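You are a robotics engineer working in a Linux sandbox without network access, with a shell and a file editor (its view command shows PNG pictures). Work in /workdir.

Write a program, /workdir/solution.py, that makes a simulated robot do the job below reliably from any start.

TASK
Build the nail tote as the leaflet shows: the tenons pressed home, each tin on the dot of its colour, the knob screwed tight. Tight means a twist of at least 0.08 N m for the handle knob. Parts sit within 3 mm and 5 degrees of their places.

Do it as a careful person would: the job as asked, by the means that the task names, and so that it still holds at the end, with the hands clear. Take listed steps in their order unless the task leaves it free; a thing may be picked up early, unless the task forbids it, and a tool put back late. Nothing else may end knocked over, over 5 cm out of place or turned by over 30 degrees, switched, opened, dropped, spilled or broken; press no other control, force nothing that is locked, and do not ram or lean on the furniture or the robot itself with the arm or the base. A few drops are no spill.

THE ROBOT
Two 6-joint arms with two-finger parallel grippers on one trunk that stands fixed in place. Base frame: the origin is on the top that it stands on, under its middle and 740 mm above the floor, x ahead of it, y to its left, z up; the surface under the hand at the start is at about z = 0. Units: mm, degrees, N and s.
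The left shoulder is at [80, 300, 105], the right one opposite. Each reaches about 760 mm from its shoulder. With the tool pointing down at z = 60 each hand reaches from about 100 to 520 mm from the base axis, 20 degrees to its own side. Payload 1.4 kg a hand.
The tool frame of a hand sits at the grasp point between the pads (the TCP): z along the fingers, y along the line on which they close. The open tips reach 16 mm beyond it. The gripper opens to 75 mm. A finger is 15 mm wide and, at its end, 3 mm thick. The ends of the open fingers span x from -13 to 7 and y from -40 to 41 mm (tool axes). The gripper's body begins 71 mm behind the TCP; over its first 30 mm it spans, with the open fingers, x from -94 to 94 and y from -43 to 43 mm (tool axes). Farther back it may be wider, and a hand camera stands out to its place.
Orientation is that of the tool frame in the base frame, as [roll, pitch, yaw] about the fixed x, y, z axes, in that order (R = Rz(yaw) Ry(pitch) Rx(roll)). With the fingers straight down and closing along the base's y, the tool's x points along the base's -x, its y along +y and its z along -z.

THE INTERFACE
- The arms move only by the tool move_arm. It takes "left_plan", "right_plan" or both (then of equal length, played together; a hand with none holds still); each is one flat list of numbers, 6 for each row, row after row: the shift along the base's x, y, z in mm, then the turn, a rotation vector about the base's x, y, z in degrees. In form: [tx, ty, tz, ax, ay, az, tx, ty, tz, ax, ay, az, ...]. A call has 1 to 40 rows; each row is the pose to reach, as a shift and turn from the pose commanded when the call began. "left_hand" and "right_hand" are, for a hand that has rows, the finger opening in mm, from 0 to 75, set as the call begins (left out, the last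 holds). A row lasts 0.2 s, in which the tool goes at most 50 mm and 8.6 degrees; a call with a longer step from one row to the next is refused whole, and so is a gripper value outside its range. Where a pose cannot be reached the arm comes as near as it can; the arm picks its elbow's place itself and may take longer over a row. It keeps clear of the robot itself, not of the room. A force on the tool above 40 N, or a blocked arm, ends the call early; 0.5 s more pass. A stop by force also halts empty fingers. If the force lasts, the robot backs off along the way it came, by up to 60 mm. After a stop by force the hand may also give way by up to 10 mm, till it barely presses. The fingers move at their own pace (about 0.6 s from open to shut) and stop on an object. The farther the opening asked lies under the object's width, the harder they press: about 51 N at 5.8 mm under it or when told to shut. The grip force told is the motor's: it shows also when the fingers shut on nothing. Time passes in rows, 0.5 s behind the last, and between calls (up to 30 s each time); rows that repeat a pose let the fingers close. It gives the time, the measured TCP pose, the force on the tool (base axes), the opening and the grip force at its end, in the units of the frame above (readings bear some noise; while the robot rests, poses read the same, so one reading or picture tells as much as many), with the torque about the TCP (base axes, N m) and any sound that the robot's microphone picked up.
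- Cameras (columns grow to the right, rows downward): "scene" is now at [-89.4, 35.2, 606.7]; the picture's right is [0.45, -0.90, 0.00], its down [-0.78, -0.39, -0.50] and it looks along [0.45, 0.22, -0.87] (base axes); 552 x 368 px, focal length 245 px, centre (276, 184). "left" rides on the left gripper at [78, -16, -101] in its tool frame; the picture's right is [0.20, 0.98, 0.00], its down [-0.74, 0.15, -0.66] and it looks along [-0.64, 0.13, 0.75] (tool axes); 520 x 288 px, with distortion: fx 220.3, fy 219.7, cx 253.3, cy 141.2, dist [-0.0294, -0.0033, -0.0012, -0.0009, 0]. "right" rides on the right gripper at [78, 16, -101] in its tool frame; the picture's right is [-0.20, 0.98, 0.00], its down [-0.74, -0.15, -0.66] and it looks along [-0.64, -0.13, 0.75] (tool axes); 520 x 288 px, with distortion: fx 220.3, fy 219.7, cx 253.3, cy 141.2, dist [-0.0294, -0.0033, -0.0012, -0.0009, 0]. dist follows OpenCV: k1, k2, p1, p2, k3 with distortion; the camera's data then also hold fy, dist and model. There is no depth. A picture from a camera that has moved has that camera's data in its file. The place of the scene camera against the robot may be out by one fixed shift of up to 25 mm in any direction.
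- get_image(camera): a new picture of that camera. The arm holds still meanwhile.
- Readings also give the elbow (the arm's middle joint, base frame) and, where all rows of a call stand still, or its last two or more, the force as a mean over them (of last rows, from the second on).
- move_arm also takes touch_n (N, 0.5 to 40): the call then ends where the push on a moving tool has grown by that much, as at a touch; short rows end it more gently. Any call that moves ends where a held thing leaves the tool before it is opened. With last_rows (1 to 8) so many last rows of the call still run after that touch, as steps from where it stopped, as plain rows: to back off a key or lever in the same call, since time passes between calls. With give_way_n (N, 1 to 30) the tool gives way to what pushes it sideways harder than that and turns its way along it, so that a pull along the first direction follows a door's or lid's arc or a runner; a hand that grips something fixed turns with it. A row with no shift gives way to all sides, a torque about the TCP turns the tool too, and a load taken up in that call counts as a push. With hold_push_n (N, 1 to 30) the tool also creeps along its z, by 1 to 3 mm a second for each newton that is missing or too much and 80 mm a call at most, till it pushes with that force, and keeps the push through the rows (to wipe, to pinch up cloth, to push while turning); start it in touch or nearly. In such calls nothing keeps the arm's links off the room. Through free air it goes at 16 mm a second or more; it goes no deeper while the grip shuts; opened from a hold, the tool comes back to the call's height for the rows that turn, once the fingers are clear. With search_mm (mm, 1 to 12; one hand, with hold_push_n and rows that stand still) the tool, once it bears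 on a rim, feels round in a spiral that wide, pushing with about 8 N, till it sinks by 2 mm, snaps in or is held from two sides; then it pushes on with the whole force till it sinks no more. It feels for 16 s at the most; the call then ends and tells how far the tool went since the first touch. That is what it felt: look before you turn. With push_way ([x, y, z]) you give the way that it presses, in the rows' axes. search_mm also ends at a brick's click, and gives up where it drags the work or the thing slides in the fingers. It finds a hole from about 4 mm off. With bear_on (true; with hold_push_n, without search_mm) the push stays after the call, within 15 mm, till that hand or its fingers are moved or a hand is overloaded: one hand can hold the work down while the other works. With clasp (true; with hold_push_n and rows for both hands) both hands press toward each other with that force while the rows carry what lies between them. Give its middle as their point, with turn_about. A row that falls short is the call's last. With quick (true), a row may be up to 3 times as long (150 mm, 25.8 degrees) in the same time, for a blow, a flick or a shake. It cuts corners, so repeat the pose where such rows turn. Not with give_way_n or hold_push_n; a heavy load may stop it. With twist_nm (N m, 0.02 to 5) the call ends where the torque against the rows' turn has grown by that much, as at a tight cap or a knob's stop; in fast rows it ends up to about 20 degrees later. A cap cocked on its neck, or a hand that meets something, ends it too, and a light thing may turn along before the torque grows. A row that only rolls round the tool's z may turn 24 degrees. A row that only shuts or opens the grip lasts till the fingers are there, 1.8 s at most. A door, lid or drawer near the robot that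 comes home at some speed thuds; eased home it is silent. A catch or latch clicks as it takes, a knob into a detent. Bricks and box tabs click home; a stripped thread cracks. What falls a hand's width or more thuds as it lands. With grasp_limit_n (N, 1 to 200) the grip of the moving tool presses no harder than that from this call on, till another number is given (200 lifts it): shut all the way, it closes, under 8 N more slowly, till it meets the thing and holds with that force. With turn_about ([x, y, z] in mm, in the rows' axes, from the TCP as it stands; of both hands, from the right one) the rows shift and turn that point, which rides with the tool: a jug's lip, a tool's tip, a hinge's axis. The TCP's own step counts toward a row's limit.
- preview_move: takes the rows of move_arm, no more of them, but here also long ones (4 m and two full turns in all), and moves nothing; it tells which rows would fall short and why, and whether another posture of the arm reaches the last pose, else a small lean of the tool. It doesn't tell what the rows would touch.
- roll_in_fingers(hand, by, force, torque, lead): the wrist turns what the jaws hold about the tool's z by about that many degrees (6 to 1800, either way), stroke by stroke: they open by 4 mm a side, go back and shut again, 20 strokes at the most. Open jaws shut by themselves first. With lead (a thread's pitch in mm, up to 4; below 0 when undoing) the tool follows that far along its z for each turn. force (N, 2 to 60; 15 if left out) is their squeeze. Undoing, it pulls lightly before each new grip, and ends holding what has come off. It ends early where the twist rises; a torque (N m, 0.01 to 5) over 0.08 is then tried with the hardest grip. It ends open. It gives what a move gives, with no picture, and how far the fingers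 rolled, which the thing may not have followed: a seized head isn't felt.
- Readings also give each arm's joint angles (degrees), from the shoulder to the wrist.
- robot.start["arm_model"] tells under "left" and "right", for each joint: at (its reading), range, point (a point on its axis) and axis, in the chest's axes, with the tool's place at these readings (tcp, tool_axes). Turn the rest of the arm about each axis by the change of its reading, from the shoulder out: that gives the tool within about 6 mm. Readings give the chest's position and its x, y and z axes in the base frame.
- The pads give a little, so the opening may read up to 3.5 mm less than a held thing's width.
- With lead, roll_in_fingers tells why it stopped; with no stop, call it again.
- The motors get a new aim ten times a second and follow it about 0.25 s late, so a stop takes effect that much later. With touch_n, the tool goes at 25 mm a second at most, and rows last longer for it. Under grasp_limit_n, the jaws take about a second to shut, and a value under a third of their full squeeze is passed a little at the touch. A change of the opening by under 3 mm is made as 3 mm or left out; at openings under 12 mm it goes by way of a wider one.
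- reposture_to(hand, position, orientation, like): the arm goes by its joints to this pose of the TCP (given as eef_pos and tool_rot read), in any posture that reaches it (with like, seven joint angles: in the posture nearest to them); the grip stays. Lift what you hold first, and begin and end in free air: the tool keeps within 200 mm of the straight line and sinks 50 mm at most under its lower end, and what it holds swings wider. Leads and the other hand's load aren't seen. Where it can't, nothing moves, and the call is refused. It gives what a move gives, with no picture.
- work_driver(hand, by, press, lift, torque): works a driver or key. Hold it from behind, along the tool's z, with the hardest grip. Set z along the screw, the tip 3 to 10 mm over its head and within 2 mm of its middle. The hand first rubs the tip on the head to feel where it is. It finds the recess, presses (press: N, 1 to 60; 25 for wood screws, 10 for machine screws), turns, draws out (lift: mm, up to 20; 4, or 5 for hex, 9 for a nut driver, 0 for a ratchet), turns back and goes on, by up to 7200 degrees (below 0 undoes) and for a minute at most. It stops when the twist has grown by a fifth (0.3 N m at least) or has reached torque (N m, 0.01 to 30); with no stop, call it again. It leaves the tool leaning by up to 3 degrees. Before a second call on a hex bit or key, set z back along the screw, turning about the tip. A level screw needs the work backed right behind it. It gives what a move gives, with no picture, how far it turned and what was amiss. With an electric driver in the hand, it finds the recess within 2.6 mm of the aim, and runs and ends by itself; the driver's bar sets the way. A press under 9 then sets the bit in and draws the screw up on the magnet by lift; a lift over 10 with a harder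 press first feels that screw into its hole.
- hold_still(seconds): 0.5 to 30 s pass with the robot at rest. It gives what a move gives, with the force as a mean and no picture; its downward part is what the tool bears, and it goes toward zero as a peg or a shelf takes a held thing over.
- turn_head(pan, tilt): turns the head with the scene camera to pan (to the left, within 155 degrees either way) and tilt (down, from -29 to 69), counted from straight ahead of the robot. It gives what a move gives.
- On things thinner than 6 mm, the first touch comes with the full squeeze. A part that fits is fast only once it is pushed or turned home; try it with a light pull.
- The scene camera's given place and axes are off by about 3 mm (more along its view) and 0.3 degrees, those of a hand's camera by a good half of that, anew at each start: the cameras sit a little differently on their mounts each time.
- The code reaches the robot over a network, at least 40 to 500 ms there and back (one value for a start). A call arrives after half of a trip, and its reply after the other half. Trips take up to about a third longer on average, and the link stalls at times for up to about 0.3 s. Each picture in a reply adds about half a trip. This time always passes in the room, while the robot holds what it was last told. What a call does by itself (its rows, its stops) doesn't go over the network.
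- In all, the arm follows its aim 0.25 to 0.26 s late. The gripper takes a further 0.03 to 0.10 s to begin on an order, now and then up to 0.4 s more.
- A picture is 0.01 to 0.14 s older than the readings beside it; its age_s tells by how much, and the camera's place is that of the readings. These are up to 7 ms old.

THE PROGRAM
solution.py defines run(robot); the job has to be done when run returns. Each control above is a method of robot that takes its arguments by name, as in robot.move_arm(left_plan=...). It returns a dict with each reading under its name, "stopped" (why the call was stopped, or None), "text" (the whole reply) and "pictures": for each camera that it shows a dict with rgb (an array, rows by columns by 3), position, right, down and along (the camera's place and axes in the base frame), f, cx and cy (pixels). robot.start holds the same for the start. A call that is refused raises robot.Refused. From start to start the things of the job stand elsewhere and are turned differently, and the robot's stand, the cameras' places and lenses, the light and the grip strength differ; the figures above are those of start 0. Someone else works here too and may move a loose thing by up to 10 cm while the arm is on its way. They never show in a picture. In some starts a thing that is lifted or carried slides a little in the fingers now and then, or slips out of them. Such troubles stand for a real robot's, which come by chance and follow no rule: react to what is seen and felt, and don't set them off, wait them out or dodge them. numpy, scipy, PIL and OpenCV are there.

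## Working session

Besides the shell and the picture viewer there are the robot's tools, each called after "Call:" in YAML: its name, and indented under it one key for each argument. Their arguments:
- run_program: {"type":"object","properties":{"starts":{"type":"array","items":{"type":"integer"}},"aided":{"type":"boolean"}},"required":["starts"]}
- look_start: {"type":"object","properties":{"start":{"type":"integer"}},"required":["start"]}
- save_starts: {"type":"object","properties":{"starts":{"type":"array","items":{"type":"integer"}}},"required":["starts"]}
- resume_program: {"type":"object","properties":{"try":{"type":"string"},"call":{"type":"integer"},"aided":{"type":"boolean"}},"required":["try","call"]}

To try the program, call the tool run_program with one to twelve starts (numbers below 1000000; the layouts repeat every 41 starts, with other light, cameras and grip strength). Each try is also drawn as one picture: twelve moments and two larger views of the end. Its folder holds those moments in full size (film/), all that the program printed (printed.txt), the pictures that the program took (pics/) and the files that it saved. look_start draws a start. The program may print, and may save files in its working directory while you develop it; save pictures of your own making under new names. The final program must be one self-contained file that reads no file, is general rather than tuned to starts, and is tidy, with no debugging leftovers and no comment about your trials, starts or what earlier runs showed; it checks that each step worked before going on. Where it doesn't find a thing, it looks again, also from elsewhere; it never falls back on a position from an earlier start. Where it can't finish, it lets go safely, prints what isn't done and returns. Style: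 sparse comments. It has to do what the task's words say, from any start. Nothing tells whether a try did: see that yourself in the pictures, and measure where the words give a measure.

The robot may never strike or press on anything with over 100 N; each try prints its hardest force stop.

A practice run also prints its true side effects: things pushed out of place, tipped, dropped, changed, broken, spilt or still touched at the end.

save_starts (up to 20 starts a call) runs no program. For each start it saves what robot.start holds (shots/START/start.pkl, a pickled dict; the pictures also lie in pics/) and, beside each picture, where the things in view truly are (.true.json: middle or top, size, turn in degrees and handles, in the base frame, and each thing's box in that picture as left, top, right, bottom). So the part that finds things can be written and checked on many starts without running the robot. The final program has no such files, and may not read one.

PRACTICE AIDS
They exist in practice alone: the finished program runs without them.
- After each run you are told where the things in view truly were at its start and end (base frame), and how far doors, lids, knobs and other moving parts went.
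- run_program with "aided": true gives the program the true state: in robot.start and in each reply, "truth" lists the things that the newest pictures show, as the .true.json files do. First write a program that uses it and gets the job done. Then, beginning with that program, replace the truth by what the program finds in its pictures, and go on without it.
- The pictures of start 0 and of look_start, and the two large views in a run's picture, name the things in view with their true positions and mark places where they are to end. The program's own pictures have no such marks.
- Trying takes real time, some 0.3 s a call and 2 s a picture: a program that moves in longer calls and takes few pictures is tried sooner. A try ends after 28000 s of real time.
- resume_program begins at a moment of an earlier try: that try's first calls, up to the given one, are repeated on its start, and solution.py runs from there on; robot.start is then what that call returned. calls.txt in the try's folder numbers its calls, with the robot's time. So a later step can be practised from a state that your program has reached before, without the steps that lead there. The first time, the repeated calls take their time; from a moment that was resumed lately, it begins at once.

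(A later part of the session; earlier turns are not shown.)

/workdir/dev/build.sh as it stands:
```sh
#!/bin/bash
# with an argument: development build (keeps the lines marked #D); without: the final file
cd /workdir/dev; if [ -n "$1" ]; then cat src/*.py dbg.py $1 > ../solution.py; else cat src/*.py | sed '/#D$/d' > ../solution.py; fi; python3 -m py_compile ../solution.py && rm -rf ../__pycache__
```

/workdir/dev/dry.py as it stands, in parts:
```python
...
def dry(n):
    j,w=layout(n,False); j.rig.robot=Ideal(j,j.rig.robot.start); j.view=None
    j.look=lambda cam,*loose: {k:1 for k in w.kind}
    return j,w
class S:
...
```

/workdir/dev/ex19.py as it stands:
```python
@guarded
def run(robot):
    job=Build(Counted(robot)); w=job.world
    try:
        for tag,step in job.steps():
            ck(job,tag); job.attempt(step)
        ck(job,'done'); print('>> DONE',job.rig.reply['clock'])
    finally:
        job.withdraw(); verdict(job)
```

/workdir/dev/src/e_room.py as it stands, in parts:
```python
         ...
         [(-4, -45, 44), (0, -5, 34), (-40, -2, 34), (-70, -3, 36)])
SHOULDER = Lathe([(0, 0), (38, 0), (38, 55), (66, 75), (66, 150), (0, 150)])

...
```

```bash
cd /workdir/dev; cat src/i_job.py src/k_run.py; cat dbg.py
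```

```text
# ---------------------------------------------------------------- the job

SEATS = {"cross 1": pose(Rz(90), [-CROSS_X, 0, 0]), "cross 2": pose(Rz(90), [CROSS_X, 0, 0]),
         "end 1": pose(Rz(90), [END_X, 0, 0]), "end 2": pose(Rz(90), [-END_X, 0, 0]),
         "long": np.eye(4), "side 1": shift(0, SIDE_Y, 0), "side 2": shift(0, -SIDE_Y, 0)}
MOUTH = {"cross": 12, "end": 12, "long": 40, "side": 40}
LOWEST = {"cross": 0, "end": 0, "long": 13, "side": 0}


class Job(Hands):
    def work_place(self):
        """A pose for the floor that both arms work well at, clear of the racks and of as many tins as can be."""
        world, floor = self.world, SHAPES["floor"]
        room = Room(world, "left", without=("right", "floor", *self.loose()))
        places = [pose(Rz(-90), [x, y, FLOOR_TOP]) for x in range(225, 271, 5) for y in range(45, 101, 5)]
        return min(places, key=lambda T: 30 * max(0, 22 - room.spare(apply(T, floor.bulk)).min())
                   + 25 * len(self.in_the_way(T)) + norm(T[:2, 3] - [250, 70]))

    def in_the_way(self, T):
        floor = SHAPES["floor"]
        return [name for name in self.loose() if floor.distance(apply(inv(T), self.world.where(name)[:3, 3])) < 42]

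    def set_floor(self):
        world, place = self.world, self.work_place()
        error = offset(inv(place) @ world.where("floor"))
        if not world.parent["floor"] and norm(error[:3]) < 12 and norm(error[3:]) < 5:
            return
        for name in [world.load(side) for side in SIGN if world.load(side) not in (None, "floor")] + self.in_the_way(place):
            if not self.move_aside(name, place):
                raise Trouble(f"the {name} is in the floor's way")

        def planner():
            return self.plan("floor", all_grasps("floor"), STILL, place, STILL, (75, 75))

        if planner().ease < 1:
            self.move_aside("floor", NOWHERE, planner, 3)
        plan = planner()
        self.pick("floor", plan, 75)
        self.put_down("floor", plan, place, 75)

    def plan_tin(self, name):
        goal = self.world.where("floor") @ shift(*DOTS[name], 0)
        if self.world.parent[name] == "floor":
            return self.plan(name, round_grasps("tin", room=5.5), TURNS, goal, TURNS, (0, 0))
        return self.plan(name, round_grasps("tin"), TURNS, goal, TURNS, (65, 68))

    def set_tin(self, name):
        if self.world.parent[name] != "floor":
            self.place_tin(name)

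    def place_tin(self, name, bias=(0, 0)):
        """Carries a tin to its dot, or shifts it there within its compartment."""
        world, rig = self.world, self.rig
        if world.parent[name] != "floor":
            self.make_handy(name, lambda: self.plan_tin(name))
        plan = self.plan_tin(name)
        side, seat = plan.side, shift(*np.subtract(DOTS[name], bias), 0) @ plan.turn_to
        rig.make_way(side)
        print("  tin", side, round(plan.ease, 1), plan.grasp.cost * 15)  #D
        if world.parent[name] == "floor":
            self.pick(name, plan, 4)
        else:
            self.pick(name, plan, 65)
            self.go(side, self.tool_for(name, raised(seat, 68)))
            self.lower_tin(name, side, seat)
        for _ in range(4):
            self.look(side)
            foot = world.value[name][:3, 3]
            if rig.settle(side, self.tool_for(name, raised(seat, 1.5)), 1.0, foot, (1, 1, 0.35, 0.3, 0.3, 0.02), 3):
                break
        b = offset(inv(seat) @ self.in_tote(name))  #D
        world.put(name, shift(*self.in_tote(name)[:2, 3], 0), [1.5, 1.5, 0.1, 0.1, 0.1, 0], "floor")
        self.release(side)
        self.look(side)
        print("  set", b, world.value[name][:2, 3] - DOTS[name])  #D

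    def lower_tin(self, name, side, seat):
        """Lowers a tin between the dividers; where one holds it up, it is set right again."""
        world, rig = self.world, self.rig
        self.look(side)
        for tried in range(5):
            rig.line(side, self.tool_for(name, raised(seat, 47)), 8)
            self.look(side)
            foot = world.value[name][:3, 3]
            rig.settle(side, self.tool_for(name, raised(seat, 46)), 1.2, foot, (1, 1, 0.2, 0.5, 0.5, 0.1), 3)
            rig.line(side, self.tool_for(name, raised(seat, 26)), 6)
            if self.in_tote(name)[2, 3] < 33:
                rig.line(side, self.tool_for(name, raised(seat, 6)), 8)
                self.look(side)
                return rig.line(side, self.tool_for(name, raised(seat, 1.5)), 4)
            print("  held up", offset(inv(seat) @ self.in_tote(name)))  #D
            world.unsettle(name, 2.0)
            if tried % 2:
                rig.line(side, self.tool_for(name, raised(seat, 68)), 12)
                self.inspect(side)
        raise Trouble(f"the {name} tin is held up")

    def check_tins(self):
        """Looks at all tins from both hands, and shifts those that are off their dots."""
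        bias = dict.fromkeys(DOTS, 0.0)
        for again, limit in enumerate((1.7, 2.0, 2.3, 2.6)):
            self.measure_tins()
            wrong = [name for name in DOTS if norm(self.off_dot(name)) > limit]
            if not wrong:
                return
            for name in wrong:
                bias[name] += 0.6 * bool(again) * self.off_dot(name).clip(-3, 3)
                self.place_tin(name, bias[name])
        raise Trouble("not all tins are on their dots")

    def measure_tins(self):
        world = self.world
        for name in DOTS:
            self.set_tin(name)
            world.doubt(name, [1.5, 1.5, 0, 0, 0, 0])
        for side in SIGN:
            self.park(OTHER[side])
            for x in (-30, 30):
                lids = [[x + dx, y, TIN_HEIGHT] for dx in (-32, 32) for y in (-29, 29)]
                self.watch(side, apply(world.where("floor"), lids), -x * SIGN[side] - 30 * SIGN[side], 20, 190)
                self.look(side)
        print("  tins", *[world.value[name][:2, 3] - DOTS[name] for name in DOTS])  #D

    def off_dot(self, name):
        return self.in_tote(name)[:2, 3] - DOTS[name]

    def panel_goal(self, name):
        """Where the fingers let a panel go, and how far above that it has to be brought."""
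        kind = self.world.kind[name]
        return raised(self.world.where("floor") @ SEATS[name], LOWEST[kind]), MOUTH[kind] + 12 - LOWEST[kind]

    def plan_panel(self, name):
        goal, lift = self.panel_goal(name)
        return self.plan(name, panel_grasps(self.world.kind[name]), HALF_TURNS, goal, HALF_TURNS, (30, lift), ("left", "right"))

    def right_panel(self, name):
        """For a panel that no hand can take to its place as it lies: one hand passes it to the other."""
        floor = self.world.where("floor")

        def planner():
            return self.plan_hand_over(name, *self.panel_goal(name))

        plan = planner()
        if plan.ease < 1 and self.move_aside(name, floor, planner, 3, rest=1):
            plan = planner()
        if plan.ease >= 1:
            self.hand_over(name, plan)
        elif not self.move_aside(name, floor, lambda: self.plan_panel(name), 2) and name in self.loose():
            raise Lost(name)

    def tool_for(self, name, T):
        """The tool pose that brings a held thing to a pose in the tote's frame."""
        return self.world.where("floor") @ T @ inv(self.world.value[name])

    def in_tote(self, name):
        return inv(self.world.where("floor")) @ self.world.where(name)

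    def fit_panel(self, name):
        world, tenon = self.world, MOUTH[self.world.kind[name]] < 20
        if world.parent[name] != "floor":
            self.snaps = self.rig.snaps
            self.insert_panel(name)
        if tenon or self.lift_of(name) > 1.5:
            self.press_home(name)
        if tenon and self.rig.snaps == self.snaps:
            raise Trouble(f"the tenon of the {name} does not snap home")
        if not tenon and self.lift_of(name) > 2.5:
            raise Trouble(f"the {name} does not go down")
        seat = max(SEATS[name] @ HALF_TURNS, key=lambda T: T[:, 0] @ world.value[name][:, 0])
        world.put(name, seat, [0.2, 0.2, 0.3, 0.4, 0.2, 0.3], "floor")

    def lift_of(self, name):
        """How far the higher end of a board stands above its seat."""
        return apply(self.in_tote(name), [[-60, 0, 0], [60, 0, 0]])[:, 2].max()

    def insert_panel(self, name):
        world = self.world
        for _ in range(2):
            if self.plan_panel(name).ease < 0:
                self.right_panel(name)
        kind, plan = world.kind[name], self.plan_panel(name)
        if plan.ease < 0:
            raise Blocked(f"no hand can bring the {name} to its place")
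        side, seat, mouth = plan.side, SEATS[name] @ plan.turn_to, MOUTH[kind]
        self.pick(name, plan, 30 if world.parent[name] else 50)
        self.go(side, self.tool_for(name, raised(seat, mouth + 22) @ pose(Rz(35 * (kind == "long")))))
        keys = apply(world.where("floor") @ seat, [[x, 0, mouth - 8] for x in (-60, -30, 0, 30, 60)])
        later = [self.tool_for(name, raised(seat, height)) for height in (mouth + 5, 0)]
        self.watch(OTHER[side], keys, (75 if mouth < 20 else 45) * SIGN[side], later=later)
        world.unsettle(name, 1.0)
        self.look_both(side)
        if not (self.enter_tenon if mouth < 20 else self.enter_notches)(name, side, seat):
            raise Trouble(f"the {name} does not go in")
        left = 0 if mouth < 20 else max(self.in_tote(name)[2, 3], 0) / 2
        world.put(name, raised(seat, left), [0.2, 0.2, 0.8 + left, 0.4, 0.4 + left / 4, 0.3], "floor")
        self.release(plan.side)
        world.unsettle("floor", 1.5)
        self.look_both(side)
        print("  lift", self.lift_of(name))  #D

    def enter_tenon(self, name, side, seat):
        """Dips one corner of the tenon into the slot, pushes it into the slot's corner and rights the panel."""
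        world, rig, half = self.world, self.rig, THICK[self.world.kind[name]] / 2
        room = Room(world, side, without=(name, "floor"), loaded=False)

        def tipped(signs, along, across, height, nod, lean):
            corner = np.array([30, half, -12]) * signs
            T = pose(Ry(nod * signs[0]) @ Rx(-lean * signs[1]), np.array([30 - along, half - across, height]) * signs)
            return self.tool_for(name, seat @ T @ shift(*-corner))

        inset = 1 + 0.45 * half
        stages = [(0, (4, inset, 4, 6, 8), (0, 0, 0)), (3, (4, inset, -0.8, 6, 8), (0, 0, -2)),
                  (3, (4, 0, -2, 6, 8), (0, 2.6, -2)), (4, (4, 0, -2.5, 6, 0), (0, 1, -1)),
                  (3, (0, 0, -3, 6, 0), (1.3, 0, -0.5)), (5, (0, 0, -8, 0, 0), (1.3, 0, -3)),
                  (3, (0, 0, -11, 0, 0), (0, 0, -4))]
        grip = inv(world.value[name])[0, 3]
        corners = sorted((-min(room.ease(tipped((a, b, 1), *stages[0][1])), 8) - a * grip / 30, (a, b, 1))
                         for a in (1, -1) for b in (1, -1))
        corners = [signs for cost, signs in corners if cost < 0] or [corners[0][1]]
        for _, signs in zip(range(7), itertools.cycle(corners)):
            corner = np.array([30, half, -12]) * signs
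            rig.line(side, tipped(signs, 4, inset, 7, 6, 8), 12)
            self.look_both(side)
            tip = apply(world.value[name], corner)
            rig.settle(side, tipped(signs, *stages[0][1]), 1.3, tip, (0.7, 0.7, 0.5, 0.5, 0.5, 1), 3)
            axes = (world.where("floor") @ seat)[:3, :3] * signs
            log = []  #D
            for k, ((_, a, push_a), (rows, b, push_b)) in enumerate(zip(stages, stages[1:])):
                shares = (np.arange(rows) + 1)[:, None] / rows
                rig.guide(side, [tipped(signs, *v) for v in a + shares * np.subtract(b, a)],
                          (push_a + shares * np.subtract(push_b, push_a)) @ axes.T, tip)
                depth = -apply(self.in_tote(name), corner)[2]
                log.append(depth)  #D
                if k == 2 and depth < 1.5:
                    break
            rig.relax(side)
            print("  tenon", signs, np.array(log), offset(inv(seat) @ self.in_tote(name)))  #D
            _, across, height = (inv(seat) @ self.in_tote(name))[:3, 3]
            if height < 5.5 and abs(across) < 13:
                return True
            rig.line(side, raised(world.where(side), 8 + max(depth, 0)), 8)
            world.unsettle("floor", 1.5)
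            world.unsettle(name, 1.0)
        return False

    def enter_notches(self, name, side, seat):
        """Lowers a board into its notches; where it is held up, it is set right again and wriggled."""
        world, rig, lowest = self.world, self.rig, LOWEST[self.world.kind[name]]
        hover = 44
        for _ in range(7):
            rig.line(side, self.tool_for(name, raised(seat, hover)), 10)
            self.look_both(side)
            middle = world.value[name][:3, 3]
            rig.settle(side, self.tool_for(name, raised(seat, hover)), 0.8, middle, (1, 1, 0.2, 0.5, 0.5, 1.5), 4)
            log = [offset(inv(seat) @ self.in_tote(name))]  #D
            for goal in (33, 13, -2):
                if max(goal, lowest - 2) < hover - 4:
                    rig.line(side, self.tool_for(name, raised(seat, max(goal, lowest - 2))), 6)
                    if self.in_tote(name)[2, 3] > max(goal, lowest - 2) + 4:
                        break
            height = self.in_tote(name)[2, 3]
            print("  notch", log[0], offset(inv(seat) @ self.in_tote(name)))  #D
            if height < lowest + 3.5:
                return True
            hover = height + 4
            world.unsettle("floor", 0.7)
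            world.unsettle(name, 1.0)
        return False

    def press_home(self, name):
        """Presses on the middle of a panel's top edge; with a tenon, until that snaps."""
        world, rig, tall = self.world, self.rig, self.world.kind[name] == "end"
        opening, tenon = 6 if tall else 24, MOUTH[world.kind[name]] < 20
        grasps = [Grasp(down(yaw, tilt), UP * (154 if tall else 40) - 16 * down(yaw, tilt)[:, 2], opening, (0, 0),
                        14, tilt / 10) for yaw in (range(0, 360, 15) if tall else (90, 270)) for tilt in (0, 10, 20, 30)]
        plan = self.plan(name, grasps, STILL, world.where(name), STILL, (14, 14), ("left", "right"))
        side = plan.side
        self.go(side, raised(world.where(name) @ plan.grasp.G, 15 if tenon else 25), opening=opening)
        if self.look(side).get(name, 1) < 0.12 and tenon and rig.snaps == self.snaps:
            raise Lost(name)
        T = world.where(name) @ plan.grasp.G
        rig.settle(side, raised(T, 15), 1.2, TIPS, tries=3)
        rig.line(side, raised(T, -3 - world.value[name][2, 3]), 8)
        for force in (12, 17, 22, 27, 32) if tenon else (8,):
            rig.press(side, -force * UP, TIPS, 3)
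            if rig.snaps > self.snaps:
                break
        rig.relax(side)
        rig.line(side, raised(T, 15), 12)
        print("  press", name, force, rig.snaps - self.snaps)  #D
        if not tenon:
            world.value[name][2, 3] = 0
            world.doubt(name, [0, 0, 3, 0, 1, 0])
            self.look_both(side)


# ---------------------------------------------------------------- the whole job

class Build(Handle):
    def get_bearings(self):
        """Finds everything, and from several views of it the errors of both arms."""
        world, rig, pictures = self.world, self.rig, self.rig.robot.start["pictures"]
        for side in SIGN:
            world.observe_fingers(rig.view(side, pictures[side], False))
        rig.anchor()
        self.spot(rig.view("scene", pictures["scene"]), ["floor", "racks", *ROUND])
        self.find("floor", "racks", *ROUND)
        self.look_round()
        rig.take(rig.robot.turn_head(pan=10, tilt=60))
        self.look("scene", *ROUND)
        self.backdrop = self.view, {name: inv(world.eye(self.view)) @ world.where(name) for name in world.kind}

    def look_round(self, sides=tuple(SIGN)):
        """Shows each hand's camera the floor, until it has plainly matched in two views."""
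        world = self.world
        for side in sides:
            matched = 0
            for view in VIEWS[side]:
                if matched < 2 and self.watch(side, [world.where("floor")[:3, 3]], *view):
                    picture, kept = self.rig.view(side), (dict(world.value), world.P)
                    if world.observe(picture, list(world.kind)).get("floor", 0) > 0.55:
                        Survey(world, picture)
                        matched += 1
                    else:
                        world.value, world.P = kept
            self.park(side)
            if not matched:
                raise Trouble(f"the {side} camera does not make out the floor")

    def mislay(self, name):
        """Takes note that a thing is not where it was thought to be."""
        world = self.world
        if name not in self.missing:
            print(">> LOST", name, world.parent[name], "t", self.rig.reply["clock"], offset(world.where(name)))  #D
            seats = [world.where("floor") @ SEATS[name]] if name in SEATS else []
            racked = [world.where("racks") @ RACKED[name]] if name in RACKED else []
            self.missing[name] = world.where(name)[:3, 3], [world.where(name), *seats, *racked]
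            world.put(name, NOWHERE, np.zeros(6))

    def free_hands(self):
        """Hands that carry nothing let go of what they grip and get out of the way."""
        world, rig = self.world, self.rig
        if self.knob_started and world.load("left") == "rod":
            self.leave_rod()
        for side in ("right", "left"):
            if not world.load(side):
                if side == "right" and self.knob_started and norm(rig.miss(side, self.knob_at(0, 0), self.knob_face())[:3]) < 25:
                    self.leave_knob()
                elif rig.busy(side):
                    self.release(side)
                self.park(side)

    def recover(self):
        """After a trouble: looks at what the hands hold and at all loose things, and finds what is missing."""
        world = self.world
        self.free_hands()
        if "floor" not in self.missing:
            if self.look("scene").get("tote", 1) < 0.35 and not world.parent["floor"]:
                world.unsettle("floor", 12.0)
                self.look("scene")
            survey = Survey(world, self.view)
            for name in self.loose():
                if name in ROUND and world.upright(name) and not survey.hidden(name) and not survey.shows(name):
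                    self.mislay(name)
        for name, (near, seeds) in list(self.missing.items()):
            self.hunt(name, near, seeds)
            del self.missing[name]
            report(self, name)  #D

    def steps(self):
        yield "finding the parts", self.get_bearings
        yield "floor", self.set_floor
        for name in SEATS:
            yield name, functools.partial(self.fit_panel, name)
        for name in DOTS:
            yield name + " tin", functools.partial(self.set_tin, name)
        yield "tins on their dots", self.check_tins
        yield "rod", self.fit_rod
        yield "knob", self.fit_knob

    def attempt(self, step, tries=12):
        for tried in range(tries):
            try:
                if tried and self.backdrop:
                    self.recover()
                return step()
            except (Trouble, self.rig.robot.Refused) as trouble:
                print("  TROUBLE", str(trouble)[:70], NPIC[0], [(t.name, t.lineno) for t in traceback.extract_tb(trouble.__traceback__)][1:5])  #D
                if isinstance(trouble, Lost):
                    self.mislay(trouble.name)
                if tried == tries - 1:
                    raise

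    def withdraw(self):
        """Lets go safely: what a hand holds is stood on the table or lowered onto what is under it."""
        world, rig = self.world, self.rig
        for side in ("right", "left"):
            name = world.load(side)
                if name and name != "floor" and not self.in_line(name):
                    self.move_aside(name, world.where("floor"))
                if world.load(side) and not self.in_line(name):
                    height = apply(world.where(name), SHAPES[world.kind[name]].bulk)[:, 2].min()
                    rig.line(side, raised(world.where(side), -height), 5, touch_n=6)
                if world.load(side):
                    world.put(name, world.where(name), np.ones(6))
                    self.release(side)
            self.free_hands()


VIEWS = {"left": ((-40, 10, 230), (0, 30, 200), (-20, 20, 280), (-60, 30, 200), (10, 10, 240)),
         "right": ((75, 35, 260), (45, 20, 220), (60, 25, 300), (30, 35, 220), (80, 20, 230))}


def run(robot):
    job = Build(robot)
    steps = list(job.steps())
    try:
        while steps:
            job.attempt(steps[0][1])
            steps.pop(0)
    except Exception as trouble:
        print(f"Stopped: {trouble}. Not done:", ", ".join(label for label, _ in steps))
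    job.withdraw()

# ---- development helpers
import pickle, time
np.set_printoptions(precision=1,suppress=True,linewidth=200)
NPIC=[0]; NERR=[0]; SNAP=[True]; VERB=[False]
def notes(r): return [l for l in r['text'].split('\n') if l and not l.startswith(('left_','right_','chest','head','clock','left joints','right joints'))]
def snap(w,v,names,tag=''):
    k=2; im=cv2.resize(v.rgb,None,fx=k,fy=k,interpolation=cv2.INTER_CUBIC)
    for o in w.outlines(v,names).values():
        for u in v.pixel(o.points): cv2.circle(im,(int((u[0]+.5)*k),int((u[1]+.5)*k)),0,(0,255,255),-1)
    cv2.imwrite('o%03d_%s.jpg'%(NPIC[0],v.camera[0]),(im if v.camera=='scene' else im[::-1,::-1])[...,::-1],[1,90])
_observe=World.observe
def observe(self,view,names,*a,**k):
    NPIC[0]+=1
    pickle.dump((self.__dict__,{n:v for n,v in view.__dict__.items() if n not in ('image','slopes','rgb','free')},cv2.imencode('.png',np.dstack([view.rgb,view.free]))[1],list(names),a),open('s%03d.pkl'%NPIC[0],'wb'))
    r=_observe(self,view,names,*a,**k); print('  see',NPIC[0],view.camera[0],' '.join('%s %.2f'%(n.replace(' ',''),v) for n,v in r.items()))
    if SNAP[0]: snap(self,view,names)
    return r
World.observe=observe
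_take=Rig.take
def take(self,reply):
    if reply.get('stopped') or ('heard' in reply['text'] and 'heard: snap' not in reply['text']) or 'reach' in reply['text'] or 'short' in reply['text']: 
        NERR[0]+=1; print('  !! t=%.0f'%reply['clock'],reply.get('stopped') or '',[n.replace('out of reach, approached as far as the arm can','')[:160] for n in notes(reply)])
        if NERR[0]>40: raise SystemError
    return _take(self,reply)
Rig.take=take
def from_truth(w,truth,sig=1.5):
    for t in truth:
        n=t['name']; c=np.array(t['centre']); s=[sig,sig,.1,.1,.1,sig]
        if n=='tote floor': w.put('floor',pose(Rz(t['yaw']),c+[0,0,7]),s,kind='floor')
        elif n=='long divider':
            w.put('racks',shift(c[0],c[1],0),[sig,sig,.1,.05,.05,.3])
            for m,T in RACKED.items(): w.put(m,T,[1,.7,.3,1.5,.1,.4],'racks',m.split()[0])
        elif n.endswith('tin'): w.put(n.split()[0],pose(p=c-[0,0,29]),s,kind='tin')
        elif n=='handle knob': w.put('knob',pose(p=c-[0,0,11]),s,kind='knob')
def calib(job):
    w=job.world; c=w.where('floor')[:3,3]
    for s,views in (('left',((-40,10,230),(0,30,200))),('right',((75,35,260),(45,20,220)))):
        for yaw,tilt,d in views:
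            job.watch(s,[c],yaw,tilt,d); job.look(s,*w.kind)
        job.park(s)
def begin(robot):
    job=Job(robot); rig,w=job.rig,job.world; from_truth(w,robot.start['truth'])
    for s in SIGN:
        w.observe_fingers(rig.view(s,robot.start['pictures'][s],False)); rig.anchor(s)
    return job,rig,w
import sys,atexit
_out=open('log.txt','w'); _print=print
def print(*a,**k):
    _print(*a,file=_out,flush=True,**k)
    if a and any(str(a[0]).lstrip().startswith(p) for p in ('TROUBLE','>>')): _print(' '.join(map(str,a))[:150 if '>>' in a[0] else 70])

import traceback
def guarded(f):
    def run(robot):
        try: f(robot)
        except Exception as e:
            print(traceback.format_exc()); _print('CRASH',repr(e)[:100],[ (t.name,t.lineno) for t in traceback.extract_tb(e.__traceback__)][-4:])
    return run
import glob
CALLS=[0]
class Counted:
    def __init__(s,r): s.r=r; s.start=r.start; s.Refused=r.Refused
    def __getattr__(s,k):
        f=getattr(s.r,k)
        def g(*a,**kw):
            CALLS[0]+=1; r=f(*a,**kw)
            if k=='get_image' and r.get('truth'):
                TRUTH[0]=r['truth']
                for t in r['truth']:
                    if t['name'] not in ('tote side','tote end','cross divider'): LAST[t['name']]=t
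            return r
        return g
def ck(job,tag):
    print('== CK',tag,'call',CALLS[0],'pic',NPIC[0],'t',job.rig.reply['clock'])
    extra={k:v for k,v in job.__dict__.items() if k not in ('rig','world','view','plans','backdrop') and not callable(v)}
    if job.backdrop: extra['bd']=({k:v for k,v in job.backdrop[0].__dict__.items() if k not in ('image','slopes')},job.backdrop[1])
    extra['plans']={s:dict(p.__dict__,next=None,grasp=p.grasp.__dict__) for s,p in job.plans.items()}
    pickle.dump((job.world.__dict__,{s:a.__dict__ for s,a in job.rig.arms.items()},CALLS[0],extra),open('ck_%s.pkl'%tag.replace(' ',''),'wb'))
def restore(robot,run,tag):
    job=Build(Counted(robot)); d,arms,CALLS[0],extra=pickle.load(open(glob.glob('/workdir/runs/%s*/ck_%s.pkl'%(run,tag))[0],'rb'))
    job.world.__dict__.update(d); job.__dict__.update({k:v for k,v in extra.items() if k!='plans'})
    if 'bd' in extra: v=View.__new__(View); v.__dict__.update(extra['bd'][0]); job.backdrop=v,extra['bd'][1]
    for s,p in extra.get('plans',{}).items():
        g=Grasp.__new__(Grasp); g.__dict__.update(p['grasp']); job.plans[s]=Plan(0); job.plans[s].__dict__.update(p,grasp=g)
    for s in arms: job.rig.arms[s].__dict__.update({k:v for k,v in arms[s].items() if k!='band'})
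    return job,job.rig,job.world
_send=Rig.send; _fr=open('fric.pkl','wb')
def send(self,side,aims,*a,**k):
    arm=self.arms[side]; q0=arm.q.copy(); st=(arm.friction.copy(),arm.bias.copy(),arm.aim); r=_send(self,side,aims,*a,**k)
    pickle.dump((side,q0,np.array(aims),arm.aim,arm.q,st,self.world.load(side),sys._getframe(1).f_code.co_name,sys._getframe(2).f_code.co_name,arm.force),_fr); _fr.flush(); return r
Rig.send=send
_grip=Rig.grip
def grip(self,side,opening,**k):
    r=_grip(self,side,opening,**k); print('  grip',side,opening,r,self.reply[side+'_grip_force']); 
    if VERB[0]: self.view(side)
    return r
Rig.grip=grip

TRUTH=[[]]; LAST={}
def check(job,tag):
    if 'handle knob' in LAST and 'tote end' in [t['name'] for t in TRUTH[0]]:
        w=job.world; k=np.array(LAST['handle knob']['centre']); e=min((np.array(t['centre']) for t in TRUTH[0] if t['name']=='tote end'),key=lambda c:norm(c-k))
        R=w.where('floor')[:3,:3]; est=apply(w.where('knob'),[0,0,11])-apply(w.where('end 1'),[0,0,71])
        print('  check',tag,NPIC[0],(est-(k-e))@R)
def verdict(job):
    job.rig.view('scene'); T=TRUTH[0]; F=[t for t in T if t['name']=='tote floor']
    if not F: return
    c=np.array(F[0]['centre']); R=job.world.where('floor')[:3,:3]; out=[]
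    for t in T:
        p=(np.array(t['centre'])-c)@R-[0,0,7]; n=t['name']
        if n.endswith('tin'): e=p-[*DOTS[n.split()[0]],29]
        elif n=='handle rod': e=p-[0,0,130]
        elif n=='handle knob': e=p-[114,0,130]
        elif n=='long divider': e=p-[0,0,20]
        elif n=='tote side': e=abs(p)-[0,58,20]
        elif n=='tote end': e=abs(p)-[96,0,71]
        elif n=='cross divider': e=abs(p)-[31,0,14]
        else: continue
        out.append('%s %.1f'%(n.split()[0 if n[0] not in 'ht' else 1][:3],norm(e)))
    print('>> verdict',' '.join(out))

def truth_of(job,name):
    key={'cross':'cross divider','end':'tote end','side':'tote side','long':'long divider','rod':'handle rod','knob':'handle knob','floor':'tote floor'}.get(name.split()[0],name+' nail tin')
    c=[t for t in TRUTH[0] if t['name']==key] or ([LAST[key]] if key in LAST else [])
    w=job.world; C=SHAPES[w.kind[name]].points; m=apply(w.where(name),(C.min(0)+C.max(0))/2)
    return m,(min(c,key=lambda t:norm(t['centre']-m)) if c else None)
def report(job,name):
    m,t=truth_of(job,name); T=job.world.where(name)
    print('>> found',name,m,'tilt %.0f'%np.degrees(np.arccos(np.clip(T[2,2],-1,1))),'t %.0f'%job.rig.reply['clock'],*((np.array(t['centre'])-m,t['tilt']) if t else ()))
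_hunt=Hands.hunt; _add=Search.add; HP=[]
def add(self,view,*a): HP.append(NPIC[0]); return _add(self,view,*a)
Search.add=add
def hunt(self,name,near,seeds):
    HP.clear()
    try: return _hunt(self,name,near,seeds)
    finally:
        m,t=truth_of(self,name)
        if t and HP: pickle.dump((name,near,list(HP),t['centre'],t['tilt']),open('h%03d.pkl'%HP[0],'wb'))
Hands.hunt=hunt
```

```bash
cd /workdir/dev; export OMP_NUM_THREADS=1; sed -i "s/^    return j,w$/    j.look_both=lambda side: None\n    return j,w/" dry.py; (timeout 570 python3 dry.py 0 2 4 6 8 10 12 14 16 18 20 22 24 26 28 > /tmp/d0.txt 2>&1 &) ; timeout 570 python3 dry.py 1 3 5 7 9 11 13 15 17 19 21 23 25 27 29 > /tmp/d1.txt 2>&1; sleep 5; cat /tmp/d0.txt /tmp/d1.txt | cut -c1-250
```

```text
0 t=854 cpu 24 picks 19 previews 81
2 t=891 cpu 20 picks 21 previews 70
4 t=891 cpu 17 picks 20 previews 31
6 t=860 cpu 18 picks 20 previews 29
8 t=830 cpu 17 picks 19 previews 36
10 t=905 cpu 19 picks 21 previews 45
12 t=922 cpu 20 picks 22 previews 38
14 t=835 cpu 16 picks 19 previews 30
16 t=845 cpu 17 picks 20 previews 43
18 t=839 cpu 18 picks 20 previews 28
20 t=870 cpu 19 picks 21 previews 39
22 t=884 cpu 18 picks 20 previews 58
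24 t=841 cpu 16 picks 19 previews 34
26 t=862 cpu 17 picks 20 previews 34
28 t=904 cpu 17 picks 20 previews 44
1 t=896 cpu 21 picks 21 previews 54
3 t=787 cpu 15 picks 18 previews 31
5 t=804 cpu 16 picks 18 previews 55
7 t=854 cpu 18 picks 20 previews 31
9 t=910 cpu 19 picks 21 previews 42
11 t=911 cpu 19 picks 22 previews 42
13 t=813 cpu 15 picks 18 previews 28
15 t=1068 cpu 24 picks 24 previews 42
17 t=846 cpu 16 picks 19 previews 59
19 t=818 cpu 18 picks 18 previews 41
21 t=852 cpu 16 picks 19 previews 24
23 t=954 cpu 21 picks 23 previews 44
25 t=907 cpu 19 picks 21 previews 82
27 t=970 cpu 18 picks 22 previews 51
29 t=857 cpu 18 picks 20 previews 47
```

```bash
cd /workdir/dev; cat src/j_handle.py; sed -n 95,199p src/a_geom.py
```

```text
# ---------------------------------------------------------------- the handle

ROD_TIP, STUD_TIP, ROD_HALFWAY, ROD_HOME = 103.0, 113.0, -84.0, 1.0
ROLL_FROM, ROLL_TO = -15, 105


class Handle(Job):
    knob_started = False

    def rod_at(self, plan, tip, roll=0.0):
        """The tool pose that holds the rod level with the end of its shaft at this point of the tote."""
        return self.tool_for("rod", pose(Rx(roll), tip) @ shift(-ROD_TIP, 0, 0) @ plan.turn_to)

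    def rod_tip(self):
        return apply(self.in_tote("rod"), [ROD_TIP, 0, 0])

    def feed_rod(self, plan, x, pace=8):
        self.rig.line(plan.side, self.rod_at(plan, [x, 0, ROD_Z]), pace)
        self.world.doubt("floor", [2, 0.7, 0, 0, 0, 0.3])
        self.world.unsettle("rod", 0.7)
        self.look_both(plan.side)
        return self.rod_tip()[0]

    def wriggle_rod(self, plan, face):
        """Leans the rod's end lightly on the rim of the hole, and circles and rolls it until it slips in."""
        rig, side, aim = self.rig, plan.side, np.array([face + 4, 0, ROD_Z])
        tip, push = apply(self.world.value["rod"], [ROD_TIP, 0, 0]), 1.5 * self.world.where("floor")[:3, 0]
        rig.settle(side, self.rod_at(plan, aim - [7, 0, 0]), 0.8, tip, (1, 0.25, 1, 0.4, 0.4, 0.4), 3)
        log = [self.rod_tip() - [face, 0, ROD_Z]]  #D
        shares = (0.25, 0.5, 0.75, 1)
        rig.guide(side, [self.rod_at(plan, aim - [7 * (1 - t), 0, 0]) for t in shares], np.outer(shares, push), tip)
        for turns in np.arange(1, 31).reshape(3, 10) / 10:
            log.append(self.rod_tip() - [face, 0, ROD_Z])  #D
            if self.rod_tip()[0] > face + 5.5:
                break
            poses = [self.rod_at(plan, aim + Rx(360 * t)[1] * 1.7 * t, 9 * np.sin(2 * np.pi * t)) for t in turns]
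            rig.guide(side, poses, [push] * 10, tip)
        print("  wriggle", *log, self.rod_tip() - [face, 0, ROD_Z])  #D

    def thread_rod(self, plan, face, stop):
        """Feeds the held rod through the hole that opens at x = face, until its middle is at stop."""
        side = plan.side
        self.feed_rod(plan, self.rod_tip()[0])
        self.feed_rod(plan, face - 20)
        self.watch(OTHER[side], apply(self.world.where("floor"), [[face - k, 0, ROD_Z] for k in (15, 30, 60)]),
                   30 * SIGN[side], 40, 170, [self.rod_at(plan, [face + 16, 0, ROD_Z])])
        self.look_both(side)
        for attempt in range(9):
            for depth in (-14, -4)[attempt % 3 > 0:]:
                self.feed_rod(plan, face + depth)
            self.wriggle_rod(plan, face)
            if self.rod_tip()[0] > face + 3.5 and self.feed_rod(plan, face + 13, 4) > face + 8:
                break
        else:
            raise Trouble("the rod does not go through its hole")
        ends = [self.rod_at(plan, [x, 0, ROD_Z]) for x in np.linspace(face + 16, stop + ROD_TIP, 3)]
        self.watch(OTHER[side], apply(self.world.where("floor"), [[stop + STUD_TIP, 0, ROD_Z]]), 30 * SIGN[side], 40, 170, ends)
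        for spare in (5, 7, 9):
            self.feed_rod(plan, stop + ROD_TIP, 10)
            print("  rod", offset(self.in_tote("rod")))  #D
            if self.in_tote("rod")[0, 3] > stop - spare:
                return
        raise Trouble("the rod sticks in its hole")

    def plan_rod(self, places, x, lift):
        goal = self.world.where("floor") @ shift(x, 0, ROD_Z)
        return self.plan("rod", rod_grasps(*places), LEANS, goal, LEANS, (lift, 0), ("left",))

    def in_line(self, name):
        """Whether this is the rod or the knob, and at the handle's line."""
        x, y, z = self.rod_tip() if name == "rod" else self.in_tote(name)[:3, 3]
        return name in ("rod", "knob") and abs(x) < END_X + 45 and np.hypot(y, z - ROD_Z) < 15

    def start_rod(self):
        """Feeds the rod through the first end, as far as the hand can follow it."""
        world = self.world

        def planner():
            return self.plan_rod([(-36, 180), (-25, 180)], ROD_HALFWAY, 40)

        if not self.in_line("rod"):
            self.make_handy("rod", planner, 1)
        plan = planner()
        if not self.in_line("rod"):
            self.pick("rod", plan, 40)
            self.go(plan.side, self.rod_at(plan, [-END_X - 36, 0, ROD_Z]))
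        self.thread_rod(plan, -END_X - 6, ROD_HALFWAY)
        self.leave_rod()

    def leave_rod(self):
        x = self.in_tote("rod")[0, 3]
        if x < -15:
            self.world.put("rod", pose(Ry(2), [x, 0, ROD_Z]), [2, 1, 1, 0, 2.5, 2], "floor")
        else:
            self.world.put("rod", shift(ROD_HOME, 0, ROD_Z - 0.4), [1.5, 0.3, 0.2, 0, 0.1, 0.1], "floor")
        self.release("left")

    def fit_rod(self):
        if not self.in_line("rod") or self.world.load("left") and self.plans["left"].grasp.G[0, 3] < 0:
            self.start_rod()
        plan = self.plan_rod([(30, 0), (30, 180), (15, 0)], ROD_HOME, 0)
        self.take("rod", plan)
        self.thread_rod(plan, END_X - 6, ROD_HOME + 2)
        self.leave_rod()

    def knob_face(self):
        """The middle of the knob's flat face, in the right tool's frame."""
        held = self.world.load("right") == "knob"
        return (self.world.value["knob"] if held else inv(self.plans["right"].grasp.G))[:3, 3]

    def knob_at(self, gap, roll):
        """The right tool's pose with the knob's flat face this far from the rod's shoulder."""
        middle = pose(Ry(-90) @ Rz(roll + 180), [self.rod_tip()[0] + gap, 0, ROD_Z - 0.3])
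        return self.world.where("floor") @ middle @ shift(*-self.knob_face())

    def knob_gap(self):
        return self.in_tote("knob")[0, 3] - self.rod_tip()[0]

    def plan_knob(self):
        here = self.world.where("knob")
        return self.plan("knob", round_grasps("knob", (0,)), TURNS, here, TURNS, (60, 60), ("right",))

    def hold_rod(self):
        """The left hand keeps the rod from turning."""
        world = self.world
        grasps = rod_grasps((-62, 0), (-48, 180))
        self.take("rod", self.plan("rod", grasps, LEANS[2:5], world.where("rod"), STILL, (0, 0), ("left",)))

    def fit_knob(self):
        if self.world.parent["knob"] != "floor":
            self.start_knob()
        self.tighten_knob()

    def start_knob(self):
        """Sets the knob on the stud and turns it until a light pull no longer parts the two."""
        world, rig = self.world, self.rig
        if not self.in_line("knob"):
            self.make_handy("knob", self.plan_knob)
            self.pick("knob", self.plan_knob(), 60)
            self.look("right")
            self.go("right", self.knob_at(40, ROLL_TO))
            for roll in (ROLL_TO, 45, ROLL_FROM):
                rig.line("right", self.knob_at(40, roll), 35)
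                self.look("right")
        rig.line("right", self.knob_at(20, ROLL_FROM), 10)
        if not world.load("left"):
            self.watch("left", apply(world.where("floor"), [[x, 0, ROD_Z] for x in (112, 124)]), -75, 40, 150)
            self.look_both("left")
        self.knob_started = True
        self.hold_rod()
        axis = world.where("floor")[:3, 0]
        rig.press("left", 3 * axis)
        self.look("left")
        hold = world.where("left")
        for attempt in range(6):
            self.turn_knob_on(min(1.5 * attempt, 5), -(4 + attempt % 2) * axis)
            seated, gap = world.where("right"), self.knob_gap()
            rig.line("left", shift(*-9 * axis) @ hold, 3)
            a = self.knob_gap()  #D
            rig.line("right", shift(*9 * axis) @ seated, 3)
            caught = self.knob_gap() < gap + 6
            print("  knob", round(gap, 1), round(a, 1), round(self.knob_gap(), 1), rig.miss("left", hold)[:3], rig.miss("right", seated)[:3])  #D
            rig.line("right", seated if caught else self.knob_at(30, ROLL_FROM), 30)
            rig.line("left", hold, 3)
            if caught:
                return world.put("knob", pose(Ry(90), [END_X + 10, 0, ROD_Z]), [0.3, 0.3, 2, 0, 0, 0], "floor")
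            rig.press("left", 3 * axis)
        raise Trouble("the knob does not catch its thread")

    def turn_knob_on(self, radius, push):
        """One stroke with the knob pushed onto the stud, circling by radius to find it."""
        rig = self.rig
        for gap in (20, 13):
            rig.line("right", self.knob_at(gap, ROLL_FROM), 6)
            self.look("right")
            face = self.knob_face()
            rig.settle("right", self.knob_at(gap, ROLL_FROM), 0.7, face, (1, 0.25, 1, 0.4, 0.05, 0.4), 4)
        rig.guide("right", [self.knob_at(gap, ROLL_FROM) for gap in (12, 11, 10, 9, 8)], np.outer((0, 0, 0.5, 1, 1), push), face)
        for t in np.linspace(0, 1, 31)[1:].reshape(3, 10):
            circling = circle(radius, n=10) * np.sin(np.pi * np.minimum(1.5 * t, 1))[:, None]
            rolls = ROLL_FROM + (ROLL_TO - ROLL_FROM) * t
            rig.guide("right", [self.knob_at(8, roll) @ shift(*xy, 0) for roll, xy in zip(rolls, circling)], [push] * 10, face)

    def stroke(self, roll, opening, **options):
        rig, arm = self.rig, self.rig.arms["right"]
        start = heading((inv(self.knob_at(0, 0)) @ self.world.where("right"))[:, 0])
        path = [rig.reading_for("right", self.knob_at(0, start + (roll - start) * t)) for t in rig.easing(15)]
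        return rig.send("right", [arm.aim] * 3 + arm.lead(path), opening, **options)

    def tighten_knob(self):
        """Screws the knob on, stroke by stroke, until it has held against the twist three times running."""
        world, rig, arm = self.world, self.rig, self.rig.arms["right"]
        axis, tight = world.where("floor")[:3, 0], 0
        self.hold_rod()
        if norm(rig.miss("right", self.knob_at(0, 0), self.knob_face())[:3]) > 20:
            self.go("right", self.knob_at(40, ROLL_FROM), opening=44)
            self.look("right")
            rig.line("right", self.knob_at(0, ROLL_FROM), 8)
        for k in range(40):
            self.stroke(ROLL_FROM, 44)
            if k % 3 == 0:
                world.unsettle("floor", 0.7)
                self.look_both("right")
            rig.settle("right", self.knob_at(0, ROLL_FROM), 1.5, self.knob_face(), (1, 0.5, 1, 0.4, 0.05, 0.4), 2)
            stopped = self.stroke(ROLL_TO, 0, twist_nm=0.2)["stopped"]
            if arm.opening < 20:
                raise Dropped("knob")
            twist = (arm.torque - rig.arms["left"].torque) @ axis / 2
            print("  stroke", k, round(twist, 2), bool(stopped), arm.opening)  #D
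            tight = tight + 1 if stopped or twist > 0.13 else 0
            if tight == 3:
                break
        else:
            raise Trouble("the knob does not get tight")
        self.leave_knob()
        self.leave_rod()

    def leave_knob(self):
        self.rig.relax("right")
        self.rig.grip("right", 44)
        self.rig.line("right", self.world.where("right") @ shift(0, 0, -40), 14)




def heading(v):
    return np.degrees(np.arctan2(v[..., 1], v[..., 0]))


def blend(A, B, t):
    turn = rotv(t * vrot(B[:3, :3] @ A[:3, :3].T))
    return pose(turn @ A[:3, :3], A[:3, 3] + t * (B[:3, 3] - A[:3, 3]))


def down(yaw=0.0, tilt=0.0):
    """Fingers down, the camera looking toward yaw; tilt swings the fingers that way."""
    return Rz(yaw) @ Ry(-tilt) @ np.diag([-1.0, 1.0, -1.0])


# ---------------------------------------------------------------- arm kinematics

SIGN, OTHER = {"left": 1, "right": -1}, {"left": "right", "right": "left"}
UPPER_ARM, FOREARM, FOREARM_BEND, WRIST = 264.0, 252.2, 13.78, 74.0
HAND = np.array([44.0, 0.0, 165.7])
LIMITS = np.array([[-148, 173], [-88, 118], [24, 175], [-88, 88], [2, 178], [-118, 118]], float)
# Balls (x, y, z, radius) that fill the mast and, as each arm meets them, both shoulders.
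MAST = [[-4, 0, 25, 52], [1, 0, 70, 36], [-4, 0, 110, 24], [-9, 0, 150, 19], [-17, 0, 190, 17], [-28, 0, 230, 17],
        [-38, 0, 270, 17], [-48, 0, 315, 18], [-58, 0, 360, 20], [-66, 0, 420, 30], [-80, 0, 500, 57], [-90, 0, 600, 87]]
BODY = {side: np.array(MAST + [[60, 300 * s, 108, 61], [60, -300 * s, 95, 42]], float) for side, s in SIGN.items()}


def mount_gaps(P):
    """How far these points are from the boxes that the robot keeps clear round the mounts of its arms."""
    out = np.stack([abs(P[..., 0] - 59.5) - 34, abs(abs(P[..., 1]) - 300) - 109, P[..., 2] - 61])
    return np.sqrt(np.square(np.maximum(out, 0)).sum(0)) + np.minimum(out.max(0), 0)


def arm_base(side):
    return np.array([60.0, 300.0 * SIGN[side], 105.0])


def links(side, q):
    """The tool's pose, and the places of shoulder, elbow and both wrist joints."""
    s, q = SIGN[side], np.moveaxis(q, -1, 0)
    A = Rz(-s * q[0])
    shoulder = arm_base(side) + A[..., 0] * 20
    elbow = shoulder + (A @ Ry(q[1]))[..., 2] * UPPER_ARM
    wrist = elbow + (A @ Ry(q[1] + q[2] - FOREARM_BEND))[..., 2] * FOREARM
    B = A @ Ry(q[1] + q[2] + q[3])
    knuckle = wrist + B[..., 2] * WRIST
    R = B @ Rx(-s * (q[4] - 90)) @ Rz(-s * q[5])
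    return pose(R, knuckle + R @ HAND), (shoulder, elbow, wrist, knuckle)


def fk(side, q):
    return links(side, q)[0]


def ik(side, T):
    """Joint angles for a tool pose; the elbow comes out straight where the pose is too far."""
    s, R = SIGN[side], T[..., :3, :3]
    w = T[..., :3, 3] - R @ HAND - arm_base(side)
    swing = heading(w)
    R = Rz(-swing) @ R
    pitch = (heading(R[..., ::-2, 2]) + 60) % 360 - 60
    bend = np.degrees(np.arcsin(np.clip(-R[..., 1, 2], -1, 1)))
    u = np.stack([w[..., 2], norm(w[..., :2]) - 20], -1) - Ry(pitch)[..., ::-2, 2] * WRIST
    e = np.arccos(np.clip((norm(u) ** 2 - UPPER_ARM ** 2 - FOREARM ** 2) / (2 * UPPER_ARM * FOREARM), -1, 1))
    q1 = heading(u) - np.degrees(np.arctan2(FOREARM * np.sin(e), UPPER_ARM + FOREARM * np.cos(e)))
    q2 = np.degrees(e) + FOREARM_BEND
    roll = heading((Rx(-bend) @ Ry(-pitch) @ R)[..., 0])
    return np.stack([-s * swing, q1, q2, pitch - q1 - q2, 90 - s * bend, -s * roll], -1)


def slack(q):
    """Degrees left to a joint limit, a straight elbow, a wrist over the arm's base or a camera at the upper arm."""
    pitches = np.radians(np.cumsum(q[..., 1:4], -1) - [0, FOREARM_BEND, 0])
    outreach = 20 + np.sin(pitches) @ [UPPER_ARM, FOREARM, WRIST]
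    spare = np.minimum((q - LIMITS[:, 0]) * [1, 1, 0.4, 1, 1, 1], LIMITS[:, 1] - q).min(-1)
    folded = np.maximum(205 - q[..., 2] - q[..., 3], abs(q[..., 5]) - 24)
    return np.min([spare, (outreach - 90) / 5, folded], 0)


def jacobian(side, q):
    """Shift (mm) and turn (degrees) of the TCP, in base axes, for each degree of each joint."""
    T, (shoulder, elbow, wrist, knuckle) = links(side, q)
    s = SIGN[side]
    B = Rz(-s * q[0]) @ Ry(q[1] + q[2] + q[3])
    axes = np.array([[0, 0, -s], B[:, 1], B[:, 1], B[:, 1], -s * B[:, 0], -s * T[:3, 2]])
    points = np.array([arm_base(side), shoulder, elbow, wrist, knuckle, knuckle])
    return np.vstack([np.radians(np.cross(axes, T[:3, 3] - points)).T, axes.T])


def burden(side, q):
    """The torque (N m) that the arm's own weight puts on each joint."""
    T, (shoulder, elbow, wrist, knuckle) = links(side, q)
    B = Rz(-SIGN[side] * q[0]) @ Ry(q[1] + q[2] + q[3])
    at = np.array([(shoulder + elbow) / 2, (elbow + wrist) / 2, (wrist + knuckle) / 2, knuckle + 60 * T[:3, 2]])
    weight = np.array([13.0, 10.0, 4.4, 10.0])
    joints = zip((shoulder, elbow, wrist, knuckle), (B[:, 1],) * 3 + (-SIGN[side] * B[:, 0],))
    torque = [weight[k:] @ (at[k:] - p) @ [a[1], -a[0], 0] / 1000 for k, (p, a) in enumerate(joints)]
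    return np.r_[0, torque, 0]


def sag(side, q):
    return burden(side, q) * [0, 0.04, 0.05, 0.14, 0.12, 0]
```

```bash
cd /workdir/dev; sed -i 's/(38, 55), (66, 75), (66, 150)/(38, 55), (58, 75), (58, 150)/' src/e_room.py; ./build.sh ex19.py; rm -rf /tmp/src_055; cp -r src /tmp/src_055
```

```text
(no output)
```

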